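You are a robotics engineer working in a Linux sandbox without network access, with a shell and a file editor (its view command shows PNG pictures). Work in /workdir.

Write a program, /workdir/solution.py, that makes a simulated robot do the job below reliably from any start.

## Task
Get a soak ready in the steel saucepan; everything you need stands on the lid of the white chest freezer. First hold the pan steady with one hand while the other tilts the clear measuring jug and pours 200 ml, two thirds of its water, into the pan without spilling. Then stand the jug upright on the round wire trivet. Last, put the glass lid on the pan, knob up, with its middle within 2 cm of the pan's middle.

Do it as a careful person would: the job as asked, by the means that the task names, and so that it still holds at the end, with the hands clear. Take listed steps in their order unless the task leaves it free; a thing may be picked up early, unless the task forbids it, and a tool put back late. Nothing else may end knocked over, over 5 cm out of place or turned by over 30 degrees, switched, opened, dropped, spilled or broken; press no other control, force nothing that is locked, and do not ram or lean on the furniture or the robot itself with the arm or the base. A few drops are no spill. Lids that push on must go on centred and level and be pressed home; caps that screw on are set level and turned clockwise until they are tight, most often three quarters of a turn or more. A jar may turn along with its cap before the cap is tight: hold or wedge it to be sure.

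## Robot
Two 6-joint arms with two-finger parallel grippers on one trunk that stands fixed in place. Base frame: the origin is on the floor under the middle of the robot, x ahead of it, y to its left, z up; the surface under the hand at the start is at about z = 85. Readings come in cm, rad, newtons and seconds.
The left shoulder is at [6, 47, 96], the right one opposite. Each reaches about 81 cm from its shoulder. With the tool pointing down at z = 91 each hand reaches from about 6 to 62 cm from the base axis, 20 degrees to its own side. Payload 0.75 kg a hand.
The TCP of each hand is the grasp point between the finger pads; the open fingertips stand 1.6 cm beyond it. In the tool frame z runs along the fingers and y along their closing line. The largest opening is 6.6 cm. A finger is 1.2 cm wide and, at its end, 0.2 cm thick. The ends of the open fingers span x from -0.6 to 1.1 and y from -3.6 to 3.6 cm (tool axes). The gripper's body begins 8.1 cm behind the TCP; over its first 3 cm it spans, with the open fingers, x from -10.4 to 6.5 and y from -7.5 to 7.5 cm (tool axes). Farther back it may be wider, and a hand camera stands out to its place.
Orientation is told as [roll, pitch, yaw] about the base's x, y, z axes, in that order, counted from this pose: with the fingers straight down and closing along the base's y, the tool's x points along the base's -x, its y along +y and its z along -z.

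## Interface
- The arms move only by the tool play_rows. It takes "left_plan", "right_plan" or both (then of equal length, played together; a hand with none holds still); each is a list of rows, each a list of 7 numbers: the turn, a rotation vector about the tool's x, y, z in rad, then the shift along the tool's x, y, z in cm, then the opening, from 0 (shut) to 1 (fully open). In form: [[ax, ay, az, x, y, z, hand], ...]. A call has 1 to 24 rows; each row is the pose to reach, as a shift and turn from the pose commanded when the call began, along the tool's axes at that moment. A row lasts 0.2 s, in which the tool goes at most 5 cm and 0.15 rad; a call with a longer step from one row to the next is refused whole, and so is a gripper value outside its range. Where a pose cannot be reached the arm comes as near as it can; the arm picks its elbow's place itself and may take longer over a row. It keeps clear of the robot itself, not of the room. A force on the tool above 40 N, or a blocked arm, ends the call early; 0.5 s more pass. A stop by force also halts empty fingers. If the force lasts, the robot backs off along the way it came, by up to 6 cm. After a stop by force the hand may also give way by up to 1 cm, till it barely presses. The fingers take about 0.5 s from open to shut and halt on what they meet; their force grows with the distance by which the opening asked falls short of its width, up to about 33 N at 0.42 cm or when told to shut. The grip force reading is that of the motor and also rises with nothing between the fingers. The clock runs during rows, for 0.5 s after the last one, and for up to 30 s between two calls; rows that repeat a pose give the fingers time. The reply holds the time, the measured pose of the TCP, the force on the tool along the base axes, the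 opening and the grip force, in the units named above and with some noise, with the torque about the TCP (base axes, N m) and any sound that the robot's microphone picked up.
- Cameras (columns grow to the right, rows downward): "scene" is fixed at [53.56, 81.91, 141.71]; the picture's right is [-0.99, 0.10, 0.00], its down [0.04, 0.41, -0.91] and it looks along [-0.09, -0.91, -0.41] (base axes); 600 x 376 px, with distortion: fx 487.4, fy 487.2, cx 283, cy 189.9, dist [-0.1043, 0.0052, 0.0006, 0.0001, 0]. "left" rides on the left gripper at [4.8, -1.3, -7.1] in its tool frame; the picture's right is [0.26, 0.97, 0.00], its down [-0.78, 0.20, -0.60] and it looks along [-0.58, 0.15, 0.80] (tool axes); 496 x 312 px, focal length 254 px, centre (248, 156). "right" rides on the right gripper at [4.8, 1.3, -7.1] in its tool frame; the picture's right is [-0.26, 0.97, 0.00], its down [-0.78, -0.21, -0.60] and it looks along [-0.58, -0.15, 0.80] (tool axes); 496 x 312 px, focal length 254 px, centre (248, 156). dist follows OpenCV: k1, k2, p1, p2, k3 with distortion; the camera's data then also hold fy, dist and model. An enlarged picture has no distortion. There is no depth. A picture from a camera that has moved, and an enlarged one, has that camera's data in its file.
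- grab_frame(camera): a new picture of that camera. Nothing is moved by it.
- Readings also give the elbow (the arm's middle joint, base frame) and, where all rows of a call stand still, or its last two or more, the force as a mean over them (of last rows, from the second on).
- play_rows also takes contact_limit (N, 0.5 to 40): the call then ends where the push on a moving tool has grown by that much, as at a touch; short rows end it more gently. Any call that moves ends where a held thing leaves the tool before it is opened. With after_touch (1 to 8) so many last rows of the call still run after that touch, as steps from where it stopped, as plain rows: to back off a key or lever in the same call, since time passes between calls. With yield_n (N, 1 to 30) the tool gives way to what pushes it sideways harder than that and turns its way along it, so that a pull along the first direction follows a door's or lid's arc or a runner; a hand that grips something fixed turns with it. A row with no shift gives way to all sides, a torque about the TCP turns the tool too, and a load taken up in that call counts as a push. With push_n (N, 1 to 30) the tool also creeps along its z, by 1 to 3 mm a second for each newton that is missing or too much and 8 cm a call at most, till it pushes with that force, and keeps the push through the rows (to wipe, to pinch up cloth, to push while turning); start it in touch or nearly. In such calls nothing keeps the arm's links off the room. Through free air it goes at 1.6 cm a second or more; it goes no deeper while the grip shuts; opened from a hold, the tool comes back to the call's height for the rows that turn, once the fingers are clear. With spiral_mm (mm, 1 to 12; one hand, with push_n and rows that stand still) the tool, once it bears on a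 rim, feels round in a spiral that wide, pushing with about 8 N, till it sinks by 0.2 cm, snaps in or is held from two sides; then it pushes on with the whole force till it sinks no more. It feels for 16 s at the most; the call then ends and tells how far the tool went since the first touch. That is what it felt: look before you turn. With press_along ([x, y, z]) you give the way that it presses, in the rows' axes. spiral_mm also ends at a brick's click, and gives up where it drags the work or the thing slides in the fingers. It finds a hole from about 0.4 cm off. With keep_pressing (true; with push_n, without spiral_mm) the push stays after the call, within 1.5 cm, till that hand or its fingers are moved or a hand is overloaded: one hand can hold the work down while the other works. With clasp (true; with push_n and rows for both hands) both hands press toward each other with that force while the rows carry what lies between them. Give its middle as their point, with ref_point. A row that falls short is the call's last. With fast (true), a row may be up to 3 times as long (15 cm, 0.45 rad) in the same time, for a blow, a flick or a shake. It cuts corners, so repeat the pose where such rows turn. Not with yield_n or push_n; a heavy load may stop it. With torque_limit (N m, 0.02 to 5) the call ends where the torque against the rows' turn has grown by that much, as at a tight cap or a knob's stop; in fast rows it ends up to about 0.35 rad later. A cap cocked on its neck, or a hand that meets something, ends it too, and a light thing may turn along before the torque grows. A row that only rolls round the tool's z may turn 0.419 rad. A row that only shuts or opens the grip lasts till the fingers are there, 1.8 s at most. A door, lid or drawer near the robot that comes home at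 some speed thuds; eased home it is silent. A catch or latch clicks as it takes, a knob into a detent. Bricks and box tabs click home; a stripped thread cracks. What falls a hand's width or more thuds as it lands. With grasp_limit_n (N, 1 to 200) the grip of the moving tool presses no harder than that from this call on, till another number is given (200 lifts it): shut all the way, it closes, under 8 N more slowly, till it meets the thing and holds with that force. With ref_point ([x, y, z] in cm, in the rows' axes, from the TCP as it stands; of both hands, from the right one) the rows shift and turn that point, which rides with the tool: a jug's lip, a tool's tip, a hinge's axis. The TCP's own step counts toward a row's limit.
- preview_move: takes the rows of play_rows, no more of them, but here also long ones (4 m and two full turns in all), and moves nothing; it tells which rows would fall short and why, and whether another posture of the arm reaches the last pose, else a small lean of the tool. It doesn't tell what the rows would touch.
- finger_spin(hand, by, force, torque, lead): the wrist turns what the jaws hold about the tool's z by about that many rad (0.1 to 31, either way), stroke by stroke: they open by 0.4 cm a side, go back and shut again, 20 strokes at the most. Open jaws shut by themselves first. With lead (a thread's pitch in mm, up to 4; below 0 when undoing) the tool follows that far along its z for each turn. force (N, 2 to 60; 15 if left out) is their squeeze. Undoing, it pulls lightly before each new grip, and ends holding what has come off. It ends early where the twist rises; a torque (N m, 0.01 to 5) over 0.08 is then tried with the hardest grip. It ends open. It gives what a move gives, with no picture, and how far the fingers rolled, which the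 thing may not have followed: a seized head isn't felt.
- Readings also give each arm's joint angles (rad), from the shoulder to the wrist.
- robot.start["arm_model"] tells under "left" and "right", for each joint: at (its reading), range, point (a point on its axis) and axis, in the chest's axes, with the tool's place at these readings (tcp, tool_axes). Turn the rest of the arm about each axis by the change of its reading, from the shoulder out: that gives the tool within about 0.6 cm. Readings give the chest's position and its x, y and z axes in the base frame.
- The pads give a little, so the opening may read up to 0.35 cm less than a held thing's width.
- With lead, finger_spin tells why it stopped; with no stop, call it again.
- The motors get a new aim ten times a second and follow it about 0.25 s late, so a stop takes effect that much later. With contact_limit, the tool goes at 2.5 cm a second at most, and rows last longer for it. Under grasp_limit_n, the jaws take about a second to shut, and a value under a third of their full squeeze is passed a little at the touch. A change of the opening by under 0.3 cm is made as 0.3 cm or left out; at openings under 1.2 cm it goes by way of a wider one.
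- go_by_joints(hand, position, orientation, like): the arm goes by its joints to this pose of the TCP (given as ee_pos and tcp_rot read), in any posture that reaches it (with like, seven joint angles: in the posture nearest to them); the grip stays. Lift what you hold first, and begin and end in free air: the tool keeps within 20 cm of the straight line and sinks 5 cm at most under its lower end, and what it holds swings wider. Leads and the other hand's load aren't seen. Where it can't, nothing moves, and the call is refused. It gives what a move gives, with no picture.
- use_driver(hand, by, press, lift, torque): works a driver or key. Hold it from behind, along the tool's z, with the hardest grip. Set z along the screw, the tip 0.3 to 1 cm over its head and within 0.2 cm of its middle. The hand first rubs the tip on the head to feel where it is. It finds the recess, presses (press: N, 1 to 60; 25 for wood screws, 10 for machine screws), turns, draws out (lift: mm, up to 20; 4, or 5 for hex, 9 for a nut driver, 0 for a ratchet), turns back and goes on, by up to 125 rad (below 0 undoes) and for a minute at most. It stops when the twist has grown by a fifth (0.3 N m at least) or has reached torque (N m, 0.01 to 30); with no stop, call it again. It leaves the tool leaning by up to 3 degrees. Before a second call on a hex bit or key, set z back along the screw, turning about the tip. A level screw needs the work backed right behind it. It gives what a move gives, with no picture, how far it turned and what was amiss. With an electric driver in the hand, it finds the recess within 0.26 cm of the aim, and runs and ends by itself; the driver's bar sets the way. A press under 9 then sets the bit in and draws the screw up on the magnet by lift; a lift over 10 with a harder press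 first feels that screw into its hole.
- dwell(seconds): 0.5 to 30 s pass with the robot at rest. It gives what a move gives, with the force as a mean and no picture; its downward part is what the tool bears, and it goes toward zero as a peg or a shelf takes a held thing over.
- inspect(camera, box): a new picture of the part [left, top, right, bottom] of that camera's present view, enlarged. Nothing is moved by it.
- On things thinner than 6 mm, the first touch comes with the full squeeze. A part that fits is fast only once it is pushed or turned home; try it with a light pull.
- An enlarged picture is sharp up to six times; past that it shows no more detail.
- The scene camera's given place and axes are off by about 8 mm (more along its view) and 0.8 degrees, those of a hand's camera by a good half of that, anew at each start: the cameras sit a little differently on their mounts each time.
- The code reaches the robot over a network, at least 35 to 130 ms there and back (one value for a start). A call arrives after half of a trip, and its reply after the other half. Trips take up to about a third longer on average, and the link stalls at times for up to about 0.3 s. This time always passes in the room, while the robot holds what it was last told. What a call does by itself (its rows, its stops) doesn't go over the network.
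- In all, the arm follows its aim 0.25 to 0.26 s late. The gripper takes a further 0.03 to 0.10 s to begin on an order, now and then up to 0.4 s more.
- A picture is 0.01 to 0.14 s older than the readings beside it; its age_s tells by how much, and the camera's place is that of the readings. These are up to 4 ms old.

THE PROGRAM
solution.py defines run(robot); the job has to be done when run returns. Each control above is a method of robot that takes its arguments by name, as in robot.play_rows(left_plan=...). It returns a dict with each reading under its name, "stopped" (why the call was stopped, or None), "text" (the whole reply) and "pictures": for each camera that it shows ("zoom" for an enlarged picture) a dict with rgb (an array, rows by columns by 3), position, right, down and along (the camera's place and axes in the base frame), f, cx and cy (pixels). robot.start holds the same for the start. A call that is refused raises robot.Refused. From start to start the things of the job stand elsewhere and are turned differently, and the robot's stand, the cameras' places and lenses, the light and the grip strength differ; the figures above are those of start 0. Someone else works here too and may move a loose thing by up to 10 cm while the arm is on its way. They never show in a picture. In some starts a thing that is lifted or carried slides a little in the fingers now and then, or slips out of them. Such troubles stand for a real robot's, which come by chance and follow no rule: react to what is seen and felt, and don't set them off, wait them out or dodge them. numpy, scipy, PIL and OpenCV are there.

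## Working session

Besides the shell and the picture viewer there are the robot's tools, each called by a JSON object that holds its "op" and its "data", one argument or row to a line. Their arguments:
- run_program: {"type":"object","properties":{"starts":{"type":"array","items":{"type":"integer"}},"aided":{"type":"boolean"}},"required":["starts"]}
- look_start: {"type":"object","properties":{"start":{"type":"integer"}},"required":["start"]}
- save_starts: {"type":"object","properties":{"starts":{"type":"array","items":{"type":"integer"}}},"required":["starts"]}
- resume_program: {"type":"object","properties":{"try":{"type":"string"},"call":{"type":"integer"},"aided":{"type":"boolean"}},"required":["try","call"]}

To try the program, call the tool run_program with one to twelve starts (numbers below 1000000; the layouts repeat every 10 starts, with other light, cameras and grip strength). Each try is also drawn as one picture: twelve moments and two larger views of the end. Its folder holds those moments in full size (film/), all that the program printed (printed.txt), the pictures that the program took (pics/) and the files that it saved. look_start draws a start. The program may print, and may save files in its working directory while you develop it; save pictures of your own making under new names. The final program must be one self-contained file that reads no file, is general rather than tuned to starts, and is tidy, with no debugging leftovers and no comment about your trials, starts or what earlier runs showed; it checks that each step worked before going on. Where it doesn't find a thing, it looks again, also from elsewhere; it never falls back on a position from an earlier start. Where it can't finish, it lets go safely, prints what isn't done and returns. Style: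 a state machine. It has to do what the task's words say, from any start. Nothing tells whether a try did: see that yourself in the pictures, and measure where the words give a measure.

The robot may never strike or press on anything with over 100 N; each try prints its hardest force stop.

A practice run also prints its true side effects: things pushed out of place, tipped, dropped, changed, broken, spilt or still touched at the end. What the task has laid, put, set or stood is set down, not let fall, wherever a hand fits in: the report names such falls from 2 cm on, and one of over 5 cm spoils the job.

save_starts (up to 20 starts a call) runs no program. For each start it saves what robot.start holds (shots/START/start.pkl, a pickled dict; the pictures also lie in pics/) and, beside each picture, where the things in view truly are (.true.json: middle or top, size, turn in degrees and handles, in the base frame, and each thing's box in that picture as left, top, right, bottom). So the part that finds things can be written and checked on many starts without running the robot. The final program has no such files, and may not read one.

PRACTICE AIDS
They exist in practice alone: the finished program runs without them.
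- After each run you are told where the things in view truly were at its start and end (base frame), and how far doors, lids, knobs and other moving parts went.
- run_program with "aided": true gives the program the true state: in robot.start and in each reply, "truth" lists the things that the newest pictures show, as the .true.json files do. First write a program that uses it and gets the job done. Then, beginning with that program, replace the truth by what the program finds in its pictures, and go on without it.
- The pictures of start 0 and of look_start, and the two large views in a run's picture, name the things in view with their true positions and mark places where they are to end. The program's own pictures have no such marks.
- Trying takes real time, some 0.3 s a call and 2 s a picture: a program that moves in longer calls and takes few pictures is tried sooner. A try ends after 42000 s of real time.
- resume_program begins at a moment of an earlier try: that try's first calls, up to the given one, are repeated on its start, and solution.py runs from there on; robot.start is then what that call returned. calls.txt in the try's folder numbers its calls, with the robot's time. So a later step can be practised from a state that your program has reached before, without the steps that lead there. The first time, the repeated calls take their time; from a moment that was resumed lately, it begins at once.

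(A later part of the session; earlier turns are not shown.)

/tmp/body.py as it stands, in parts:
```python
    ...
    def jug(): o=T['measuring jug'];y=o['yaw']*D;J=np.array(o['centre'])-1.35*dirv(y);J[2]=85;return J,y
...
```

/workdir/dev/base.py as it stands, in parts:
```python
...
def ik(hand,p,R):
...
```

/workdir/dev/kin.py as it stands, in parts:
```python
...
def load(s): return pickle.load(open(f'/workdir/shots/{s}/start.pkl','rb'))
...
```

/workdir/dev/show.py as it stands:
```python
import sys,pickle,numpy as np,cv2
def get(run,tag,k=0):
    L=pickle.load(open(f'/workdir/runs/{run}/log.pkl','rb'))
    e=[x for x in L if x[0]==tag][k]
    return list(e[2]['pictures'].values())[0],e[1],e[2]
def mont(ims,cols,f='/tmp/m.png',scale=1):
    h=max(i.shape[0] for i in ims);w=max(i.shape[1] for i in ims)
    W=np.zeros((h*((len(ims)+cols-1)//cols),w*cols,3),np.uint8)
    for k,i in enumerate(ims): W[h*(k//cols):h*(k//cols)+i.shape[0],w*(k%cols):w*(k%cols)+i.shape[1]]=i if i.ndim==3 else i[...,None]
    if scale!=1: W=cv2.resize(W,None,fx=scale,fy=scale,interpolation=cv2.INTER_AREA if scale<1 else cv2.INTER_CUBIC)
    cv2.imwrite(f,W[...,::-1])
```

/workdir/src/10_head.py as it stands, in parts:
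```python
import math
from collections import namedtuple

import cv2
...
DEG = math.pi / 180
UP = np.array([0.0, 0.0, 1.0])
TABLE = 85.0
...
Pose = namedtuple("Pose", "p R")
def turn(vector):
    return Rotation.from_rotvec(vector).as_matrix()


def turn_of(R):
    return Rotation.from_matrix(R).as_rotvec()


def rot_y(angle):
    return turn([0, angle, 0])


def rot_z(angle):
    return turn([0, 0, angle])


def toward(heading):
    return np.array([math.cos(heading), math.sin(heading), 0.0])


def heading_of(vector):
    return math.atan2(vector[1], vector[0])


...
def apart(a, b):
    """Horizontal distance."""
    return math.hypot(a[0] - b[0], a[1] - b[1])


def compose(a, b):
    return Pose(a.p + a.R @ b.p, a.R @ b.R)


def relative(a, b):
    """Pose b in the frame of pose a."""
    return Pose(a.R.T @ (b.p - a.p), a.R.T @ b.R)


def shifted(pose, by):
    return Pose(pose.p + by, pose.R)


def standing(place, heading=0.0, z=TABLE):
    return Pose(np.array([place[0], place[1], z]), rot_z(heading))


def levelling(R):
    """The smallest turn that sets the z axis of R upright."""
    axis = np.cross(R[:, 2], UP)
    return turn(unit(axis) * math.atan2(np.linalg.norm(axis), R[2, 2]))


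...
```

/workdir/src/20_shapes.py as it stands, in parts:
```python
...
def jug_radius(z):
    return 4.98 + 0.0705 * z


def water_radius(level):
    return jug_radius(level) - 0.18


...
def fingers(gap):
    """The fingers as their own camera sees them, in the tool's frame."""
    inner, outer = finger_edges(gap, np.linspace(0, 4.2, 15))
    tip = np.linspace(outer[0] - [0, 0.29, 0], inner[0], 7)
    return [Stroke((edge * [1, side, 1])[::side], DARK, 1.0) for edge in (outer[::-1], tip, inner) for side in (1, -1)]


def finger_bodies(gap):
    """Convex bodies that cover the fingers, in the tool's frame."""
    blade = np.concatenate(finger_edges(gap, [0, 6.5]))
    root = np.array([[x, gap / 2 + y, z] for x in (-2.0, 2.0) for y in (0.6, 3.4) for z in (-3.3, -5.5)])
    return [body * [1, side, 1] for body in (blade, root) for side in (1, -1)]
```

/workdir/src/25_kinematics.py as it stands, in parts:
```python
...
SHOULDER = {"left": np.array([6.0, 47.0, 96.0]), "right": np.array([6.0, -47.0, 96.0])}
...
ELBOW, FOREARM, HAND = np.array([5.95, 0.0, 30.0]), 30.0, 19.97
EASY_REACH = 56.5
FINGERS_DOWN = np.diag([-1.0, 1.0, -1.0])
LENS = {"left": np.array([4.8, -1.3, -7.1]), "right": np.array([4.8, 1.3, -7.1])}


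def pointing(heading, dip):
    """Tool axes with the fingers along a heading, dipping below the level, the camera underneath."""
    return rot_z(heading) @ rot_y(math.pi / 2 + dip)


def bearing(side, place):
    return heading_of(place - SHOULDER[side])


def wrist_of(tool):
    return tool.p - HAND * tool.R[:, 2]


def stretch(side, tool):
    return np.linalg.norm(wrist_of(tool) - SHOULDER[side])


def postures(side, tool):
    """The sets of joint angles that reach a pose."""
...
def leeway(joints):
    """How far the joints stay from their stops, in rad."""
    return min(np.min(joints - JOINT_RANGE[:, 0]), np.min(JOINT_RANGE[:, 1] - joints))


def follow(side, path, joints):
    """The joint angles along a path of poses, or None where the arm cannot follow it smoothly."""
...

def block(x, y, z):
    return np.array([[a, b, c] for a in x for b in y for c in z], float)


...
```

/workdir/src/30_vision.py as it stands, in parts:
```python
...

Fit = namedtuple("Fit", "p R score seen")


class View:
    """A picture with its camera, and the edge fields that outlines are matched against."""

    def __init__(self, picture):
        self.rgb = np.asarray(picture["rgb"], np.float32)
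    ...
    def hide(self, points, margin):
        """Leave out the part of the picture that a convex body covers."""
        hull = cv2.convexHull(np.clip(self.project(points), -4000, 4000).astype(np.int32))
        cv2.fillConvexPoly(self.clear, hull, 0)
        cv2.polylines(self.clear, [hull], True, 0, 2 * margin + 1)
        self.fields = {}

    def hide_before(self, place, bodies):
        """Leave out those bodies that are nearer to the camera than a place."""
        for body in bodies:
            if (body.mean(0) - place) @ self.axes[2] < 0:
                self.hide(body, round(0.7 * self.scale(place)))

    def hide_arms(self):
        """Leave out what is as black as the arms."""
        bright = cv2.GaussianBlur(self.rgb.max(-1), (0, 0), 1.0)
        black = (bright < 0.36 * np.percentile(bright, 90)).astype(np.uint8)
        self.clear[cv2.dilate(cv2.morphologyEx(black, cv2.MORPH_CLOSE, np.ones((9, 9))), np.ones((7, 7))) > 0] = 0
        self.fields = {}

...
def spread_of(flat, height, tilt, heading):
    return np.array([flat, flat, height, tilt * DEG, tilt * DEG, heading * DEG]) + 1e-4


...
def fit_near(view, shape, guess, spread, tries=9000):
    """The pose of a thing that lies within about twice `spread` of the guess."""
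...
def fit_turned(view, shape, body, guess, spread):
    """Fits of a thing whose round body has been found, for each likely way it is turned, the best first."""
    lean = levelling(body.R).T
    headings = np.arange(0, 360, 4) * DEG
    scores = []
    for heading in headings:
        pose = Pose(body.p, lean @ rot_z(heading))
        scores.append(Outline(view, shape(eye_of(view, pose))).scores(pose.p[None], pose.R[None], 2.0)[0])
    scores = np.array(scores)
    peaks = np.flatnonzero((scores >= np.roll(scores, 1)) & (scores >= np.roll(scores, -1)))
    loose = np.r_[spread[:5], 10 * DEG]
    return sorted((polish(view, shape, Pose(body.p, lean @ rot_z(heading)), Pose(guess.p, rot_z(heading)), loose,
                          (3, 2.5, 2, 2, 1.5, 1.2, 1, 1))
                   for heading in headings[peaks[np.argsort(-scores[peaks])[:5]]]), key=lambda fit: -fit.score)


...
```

```bash
cd /workdir; cat > /tmp/p.py <<'E'
import sys;sys.path.insert(0,'/workdir/dev')
from vt import *
import base
# check postures against base.ik
rng=np.random.default_rng(0);bad=0
for i in range(300):
    side=['left','right'][i%2];P=Pose(rng.uniform([20,-30,90],[70,30,120]),pointing(rng.uniform(-2,2),rng.uniform(0,1.6))@rot_z(rng.uniform(-2,2)))
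    a=postures(side,P);b=base.ik(side,P.p,P.R)
    if len(a)!=len(b) or (a and np.abs(np.array(a)-np.array(b)).max()>1e-3): bad+=1
print('bad',bad)
def jugpose(pan,psi,th,back,z):
    R=rot_z(psi)@rot_y(th*DEG);return Pose(pan-back*toward(psi)+z*UP-R@LIP,R)
for dip in (10,20):
  G=Pose(np.array([-9.55,0,10.]),pointing(-90*DEG,dip*DEG))
  for pan in ([47,2.2,85],[47,12.2,85],[52,16,85],[47,20,85],[40,0,85]):
    pan=np.array(pan,float);b=bearing('right',pan)
    out=[]
    for d in (25,35,45,55,65,75,90):
        psi=b+d*DEG
        path=[compose(jugpose(pan,psi,*a),G) for a in((0,14,20),(12,12,19),(25,10,18),(37,7,16.5),(48,3.8,15.3),(58,3.5,13.2),(70,3.5,12),(79,3.5,11.7))]
        q=follow('right',path,np.array([1,.3,1.7,-1.5,.6,2]))
        out.append(f"{d}:"+('--' if q is None else f"{max(stretch('right',t) for t in path):.1f}/{np.abs(q[:,4]).min():.2f}/{min(leeway(x) for x in q):.2f}"))
    print(dip,pan[:2],round(apart(pan,SHOULDER['right']),1),*out)
E
python3 /tmp/p.py
```

```text
bad 0
10 [47.   2.2] 64.0 25:53.7/1.26/0.60 35:50.8/1.00/0.61 45:48.6/0.76/0.44 55:47.0/0.55/0.15 65:46.2/0.38/0.60 75:46.3/0.27/0.74 90:54.5/0.26/0.44
10 [47.  12.2] 72.0 25:-- 35:58.2/0.97/0.42 45:56.0/0.73/0.54 55:54.4/0.50/0.35 65:53.7/0.29/0.33 75:53.8/0.13/0.44 90:--
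10 [52. 16.] 78.0 25:-- 35:-- 45:-- 55:60.1/0.45/0.25 65:59.4/0.20/0.09 75:-- 90:--
10 [47. 20.] 78.5 25:-- 35:-- 45:-- 55:-- 65:59.9/0.19/0.13 75:-- 90:--
10 [40.  0.] 58.0 25:48.2/1.30/0.57 35:45.4/1.00/0.55 45:43.1/0.75/0.34 55:41.4/0.55/0.02 65:40.6/0.42/0.71 75:40.8/0.35/0.88 90:49.7/0.36/0.61
20 [47.   2.2] 64.0 25:57.1/1.13/0.43 35:54.3/0.82/0.63 45:51.8/0.54/0.73 55:49.9/0.32/0.39 65:48.6/0.15/0.40 75:-- 90:55.8/0.02/0.44
20 [47.  12.2] 72.0 25:-- 35:-- 45:59.2/0.55/0.35 55:57.4/0.29/0.48 65:-- 75:-- 90:--
20 [52. 16.] 78.0 25:-- 35:-- 45:-- 55:-- 65:-- 75:-- 90:--
20 [47. 20.] 78.5 25:-- 35:-- 45:-- 55:-- 65:-- 75:-- 90:--
20 [40.  0.] 58.0 25:51.6/1.16/0.41 35:48.8/0.81/0.61 45:46.3/0.51/0.64 55:44.4/0.33/0.13 65:43.1/0.21/0.51 75:-- 90:51.1/0.11/0.63
```

```bash
cd /workdir; python3 - <<'E'
import re
s=open('src/10_head.py').read()
s=s.replace('''import math
from collections import namedtuple
''','''"""Pour 200 ml from the measuring jug into the saucepan, stand the jug on the trivet, put the lid on.

Lengths are in cm, volumes in ml and angles in rad unless they are named degrees. Things are
found by fitting their outlines to pictures: the scene camera tells roughly where they are and
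how the held jug leans, and a hand's own camera guides it the rest of the way.
"""

import itertools
import math
from collections import Counter, namedtuple
from enum import Enum, auto
''')
s=s.replace('''def shifted(pose, by):''','''def inverse(pose):
    return Pose(-pose.R.T @ pose.p, pose.R.T)


def shifted(pose, by):''')
s=s.replace('''def standing(''','''def backed(tool, by):
    return shifted(tool, -by * tool.R[:, 2])


def standing(''')
open('src/10_head.py','w').write(s)

s=open('src/25_kinematics.py').read()
s=s[:s.index('def block(')]
s=s.replace('EASY_REACH = 56.5\n','EASY_REACH, FULL_REACH = 56.5, 59.8\n')
s=s.replace('''"right": np.array([4.8, 1.3, -7.1])}
''','''"right": np.array([4.8, 1.3, -7.1])}
SIGHT = np.array([-math.sin(24 * DEG), 0.0, math.cos(24 * DEG)])
''')
s+='''def ease(side, path, joints):
    """How well the arm can follow a path: below 0 it cannot, at 1 it has all the room it needs."""
    found = follow(side, path, joints)
    if found is None:
        return -1.0
    reach = (FULL_REACH - max(stretch(side, tool) for tool in path)) / 5
    return min(1.0, reach, min(map(leeway, found)) / 0.4, np.abs(found[:, 4]).min() / 0.6)


def drawn_in(side, tool):
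    """The pose, moved towards the shoulder as far as is needed to reach it easily."""
    wrist = wrist_of(tool) - SHOULDER[side]
    excess = math.hypot(wrist[0], wrist[1]) - math.sqrt(max(EASY_REACH ** 2 - wrist[2] ** 2, 0.0))
    return shifted(tool, -max(excess, 0.0) * toward(heading_of(wrist)))


def viewpoint(side, place, distance, steepest):
    """A pose from which the hand's camera sees a place clear of the fingers, or None."""
    for dip in np.arange(steepest, 34 * DEG, -5 * DEG):
        R = pointing(bearing(side, place), dip)
        tool = Pose(place - R @ (distance * SIGHT + LENS[side]), R)
        if stretch(side, tool) < EASY_REACH and postures(side, tool):
            return tool
    return None


'''
open('src/25_kinematics.py','w').write(s)

s=open('src/30_vision.py').read()
a=s.index('    def hide_before');b=s.index('    def hide_arms')
s=s[:a]+s[b:]
s=s.replace('''Fit = namedtuple("Fit", "p R score seen")
''','''Fit = namedtuple("Fit", "p R score seen")


def merit(fit):
    """A fit's score, with the hidden part of the outline counted as a poor match."""
    return fit.score * max(fit.seen, 0.25) + 0.22 * (1 - fit.seen)
''')
s=s.replace("key=lambda fit: -fit.score)\n","key=merit, reverse=True)\n")
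open('src/30_vision.py','w').write(s)
E
cat > src/35_pouring.py <<'E'
# ---------------------------------------------------------------- pouring

ASKED, STATED_FILL, SHORT_MEASURE = 200.0, 300.0, 20.0
CREST, OUTFLOW = 12.7, 105.0            # where the spout begins, and ml/s for a head of 1 cm over it
POUR_PATH = np.array([                  # degrees of tilt; the lip's distance from the pan's middle; its height
    [0, 14.0, 20.0], [25, 10.0, 18.0], [50, 3.5, 14.8], [58, 3.5, 13.2], [70, 3.5, 12.0], [85, 3.5, 11.4]])


def pouring(pan_place, heading, degrees):
    """The jug's pose on its way to and from the pour."""
    short, height = (np.interp(degrees, POUR_PATH[:, 0], POUR_PATH[:, i]) for i in (1, 2))
    R = rot_z(heading) @ rot_y(degrees * DEG)
    return Pose(pan_place.p + height * UP - short * toward(heading) - R @ LIP, R)


def retained(degrees, heads):
    """What the tilted jug holds when the water stands by these heights over the spout's crest."""
    z = np.arange(JUG_FLOOR + 0.05, JUG_HEIGHT, 0.1)
    radius, sine, cosine = water_radius(z), math.sin(degrees * DEG), math.cos(degrees * DEG)
    surface = CREST * cosine - water_radius(CREST) * sine + np.asarray(heads, float)[..., None]
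    shore = np.clip((z * cosine - surface) / (sine * radius), -1, 1)
    return 0.1 * np.sum(radius ** 2 * (np.arccos(shore) - shore * np.sqrt(1 - shore ** 2)), -1)


def ready_tilt(volume):
    """A tilt in degrees that is well short of pouring."""
    return next((degrees for degrees in range(50, 10, -2) if retained(degrees + 8, 0) > volume), 10)


def pour_tilts(ready, top):
    """The tilt for each row: down to the top tilt, a pause, and briskly back to cut the stream."""
    rows = math.ceil((top - ready) / 6.5)
    return np.r_[np.linspace(ready, top, rows + 1)[1:], [top] * 6, np.linspace(top, ready, rows + 1)[1:]]


def left_after(volume, ready, top):
    heads = np.linspace(0, 4, 21)
    for degrees in np.repeat(pour_tilts(ready, top), 2):
        head = np.interp(volume, retained(degrees, heads), heads)
        volume -= 0.1 * OUTFLOW * head ** 2 / (1 + 0.1 * head)
    return volume


def top_tilt(volume, wanted, ready):
    """The tilt in degrees that leaves the wanted volume in the jug."""
    tops = np.arange(86.0, ready + 5, -2)
    return float(np.interp(wanted, [left_after(volume, ready, top) for top in tops], tops))


E
cat > src/40_arm.py <<'E'
# ---------------------------------------------------------------- the arms

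FULL_OPENING = 6.6
CLEAR = TABLE + 25                      # hands travel above this height
PARK = {side: Pose(np.array([22.0, y, 116.0]), FINGERS_DOWN) for side, y in (("left", 22.0), ("right", -22.0))}


class Setback(Exception):
    """A step did not go as planned."""


class Arm:
    """An arm and its camera. `pose` is where it reads to be, `aim` where it was last sent."""

    def __init__(self, robot, side):
        self.robot, self.side = robot, side
        self.read(robot.start)
        self.aim, self.opening, self.load = self.pose, 1.0, None
        view = View(robot.grab_frame(camera=side)["pictures"][side])
        fit = fit_near(view, lambda eye: fingers(self.gap), self.pose, spread_of(0.4, 0.4, 0.2, 0.2), 1500)
        self.lens_error = relative(self.pose, fit).p if fit.score > 0.45 else np.zeros(3)

    def read(self, reply):
        position, angles, self.force, joints = (np.array(reply[f"{self.side}_{name}"], float)
                                                for name in ("ee_pos", "tcp_rot", "ft_force", "joint angles"))
        self.pose = Pose(position, Rotation.from_euler("xyz", angles).as_matrix() @ FINGERS_DOWN)
        self.gap = float(reply[f"{self.side}_finger_gap"])
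        self.joints = np.delete(joints, 2)
        self.reply = reply

    def view(self):
        view = View(self.robot.grab_frame(camera=self.side)["pictures"][self.side])
        view.eye -= self.pose.R @ self.lens_error
        for body in finger_bodies(self.gap):
            view.hide(self.pose.p + body @ self.pose.R.T, 4)
        return view

    def levelled(self, fit):
        """Where a standing thing is, given that its seeming lean is the error of the hand's own."""
        level = levelling(fit.R)
        return Pose(self.pose.p + level @ (fit.p - self.pose.p), level @ fit.R)

    def call(self, control, aim, **arguments):
        try:
            self.read(control(**arguments))
        except self.robot.Refused as refusal:
            raise Setback(f"the {self.side} arm refused a move: {refusal}") from refusal
        self.aim = self.pose if self.reply["stopped"] else aim
        if self.reply["stopped"]:
            raise Setback(f"the {self.side} arm was stopped: {self.reply['stopped']}")

    def play(self, aims, **options):
        for i in range(0, len(aims), 24):
            steps = [relative(self.aim, aim) for aim in aims[i:i + 24]]
            rows = [[*turn_of(step.R).tolist(), *step.p.tolist(), self.opening] for step in steps]
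            self.call(self.robot.play_rows, aims[i:i + 24][-1], **{f"{self.side}_plan": rows}, **options)

    def glide(self, aims, speed=2.5):
        """Send the hand through some aims on straight lines, by `speed` cm a row."""
        rows, last = [], self.aim
        for aim in aims:
            swing = turn_of(last.R.T @ aim.R)
            count = math.ceil(max(np.linalg.norm(aim.p - last.p) / speed,
                                  np.linalg.norm(swing) / min(0.14, 0.06 * speed), 1))
            rows += [Pose(last.p + t * (aim.p - last.p), last.R @ turn(t * swing))
                     for t in np.arange(1, count + 1) / count]
            last = aim
        self.play(rows)

    def aim_for(self, pose):
        """The aim that makes up for the soft joints' present sag."""
        return Pose(self.aim.p + pose.p - self.pose.p, pose.R @ self.pose.R.T @ self.aim.R)

    def sweep(self, poses, speed=2.5):
        self.glide([self.aim_for(pose) for pose in poses], speed)

    def reach(self, pose, speed=2.0, passes=3, within=0.2):
        """Go to a pose and correct until the readings agree with it."""
        for _ in range(passes):
            self.sweep([pose], speed)
            miss = relative(pose, self.pose)
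            if np.linalg.norm(miss.p) < within and np.linalg.norm(turn_of(miss.R)) < within * 6 * DEG:
                return
        if np.linalg.norm(miss.p) > 3.0:
            raise Setback(f"the {self.side} hand stays {np.linalg.norm(miss.p):.0f} cm from where it should be")

    def above(self, pose, height=CLEAR):
        return drawn_in(self.side, shifted(pose, max(height - pose.p[2], 0.0) * UP))

    def travel(self, pose):
        """Take the empty hand to a pose by way of the free air above the things."""
        if self.pose.p[2] < CLEAR - 3:
            self.glide([self.above(self.aim)], 3.5)
        over = self.above(pose)
        options = postures(self.side, over)
        if not options:
            raise Setback(f"the {self.side} arm cannot reach that far")
        joints = min(options, key=lambda q: np.abs(q - self.joints).sum())
        self.call(self.robot.go_by_joints, over, hand=self.side, position=over.p.tolist(),
                  orientation=Rotation.from_matrix(over.R @ FINGERS_DOWN).as_euler("xyz").tolist(),
                  like=np.insert(joints, 2, 0.0).tolist())
        if np.linalg.norm(pose.p - over.p) > 0.3:
            self.glide([pose], 3.0)

    def open(self, opening):
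        self.load = None
        if abs(opening * FULL_OPENING - self.gap) > 0.3 or opening != self.opening:
            self.opening = opening
            self.play([self.aim] * 4, grasp_limit_n=200)

    def grip(self, thing, gaps, shift=np.zeros(3), force=200):
        """Shut the fingers, and make sure by their gap that they hold the thing."""
        self.opening = 0.0
        self.play([shifted(self.aim, min(1.0, i / 3) * shift) for i in range(1, 8)], grasp_limit_n=force)
        self.load, self.gaps = thing, gaps
        self.check_grip(self.reply)

    def check_grip(self, reply):
        """Raise if the readings show that the fingers no longer hold their load."""
        self.read(reply)
        if self.load and not self.gaps[0] < self.gap < self.gaps[1]:
            thing, self.load = self.load, None
            raise Setback(f"the {self.side} hand does not hold the {thing.name}")

    def set_down(self, drop):
        """Lower the load by about `drop` cm until it rests on something."""
        self.glide([shifted(self.aim, -max(drop - 1.0, 0.0) * UP)], 0.8)
        sag, force = self.aim.p[2] - self.pose.p[2], self.force[2]
        for _ in range(7):
            self.glide([shifted(self.aim, -0.6 * UP)], 0.3)
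            lag = sag - self.aim.p[2] + self.pose.p[2]
            if lag > 0.7 and self.force[2] > force + 2.5 or lag > 1.5:
                self.aim, rested = self.aim, shifted(self.aim, 0.7 * lag * UP)
                self.glide([rested])
                return
        raise Setback(f"nothing bears the {self.load.name}")

    def withdraw(self, opening):
        """Open the fingers and back away from whatever is between them."""
        self.open(opening)
        if self.pose.p[2] < CLEAR - 3:
            away = backed(self.aim, 7.0)
            self.glide([away], 1.2)
            self.glide([self.above(away)], 3.5)


E
python3 - <<'E'
import sys;sys.path.insert(0,'/workdir/dev')
from vt import *
t=time.time()
print(ready_tilt(300),top_tilt(300,100,50),time.time()-t,[round(left_after(300,50,a)) for a in (72,75,76,77,78)],top_tilt(125,100,50),pour_tilts(50,77))
# clearance of the jug's wall over the pan's rim
pan0=standing([0,0],0,0)
for d in range(0,86,5):
    P=pouring(pan0,0,d);z=np.linspace(0,14.4,60)[:,None];a=np.linspace(-1.5,1.5,31)[None]
    pts=np.stack([jug_radius(z)*np.cos(a),jug_radius(z)*np.sin(a),z+0*a],-1).reshape(-1,3)@P.R.T+P.p
    r=np.hypot(pts[:,0],pts[:,1]);dist=np.where(pts[:,2]>9.25,np.hypot(r-8.7,pts[:,2]-9.25),np.abs(r-8.7))
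    print(d,round(dist.min(),1),round(pts[:,2].min(),1),end=' | ')
E
```

```text
50 77.21426186230212 0.014407157897949219 [162, 126, 114, 102, 91] 75.1501949347688 [55.4 60.8 66.2 71.6 77.  77.  77.  77.  77.  77.  77.  71.6 66.2 60.8 55.4 50. ]
0 7.1 5.6 | 5 7.2 5.4 | 10 7.1 5.3 | 15 7.0 5.4 | 20 6.7 5.5 | 25 6.5 5.8 | 30 5.6 5.9 | 35 4.8 6.1 | 40 4.0 6.4 | 45 3.2 6.7 | 50 2.5 7.1 | 55 2.3 7.2 | 60 2.2 7.6 | 65 2.3 8.3 | 70 2.3 9.0 | 75 2.6 10.1 | 80 2.9 11.2 | 85 3.2 12.3 | 
```

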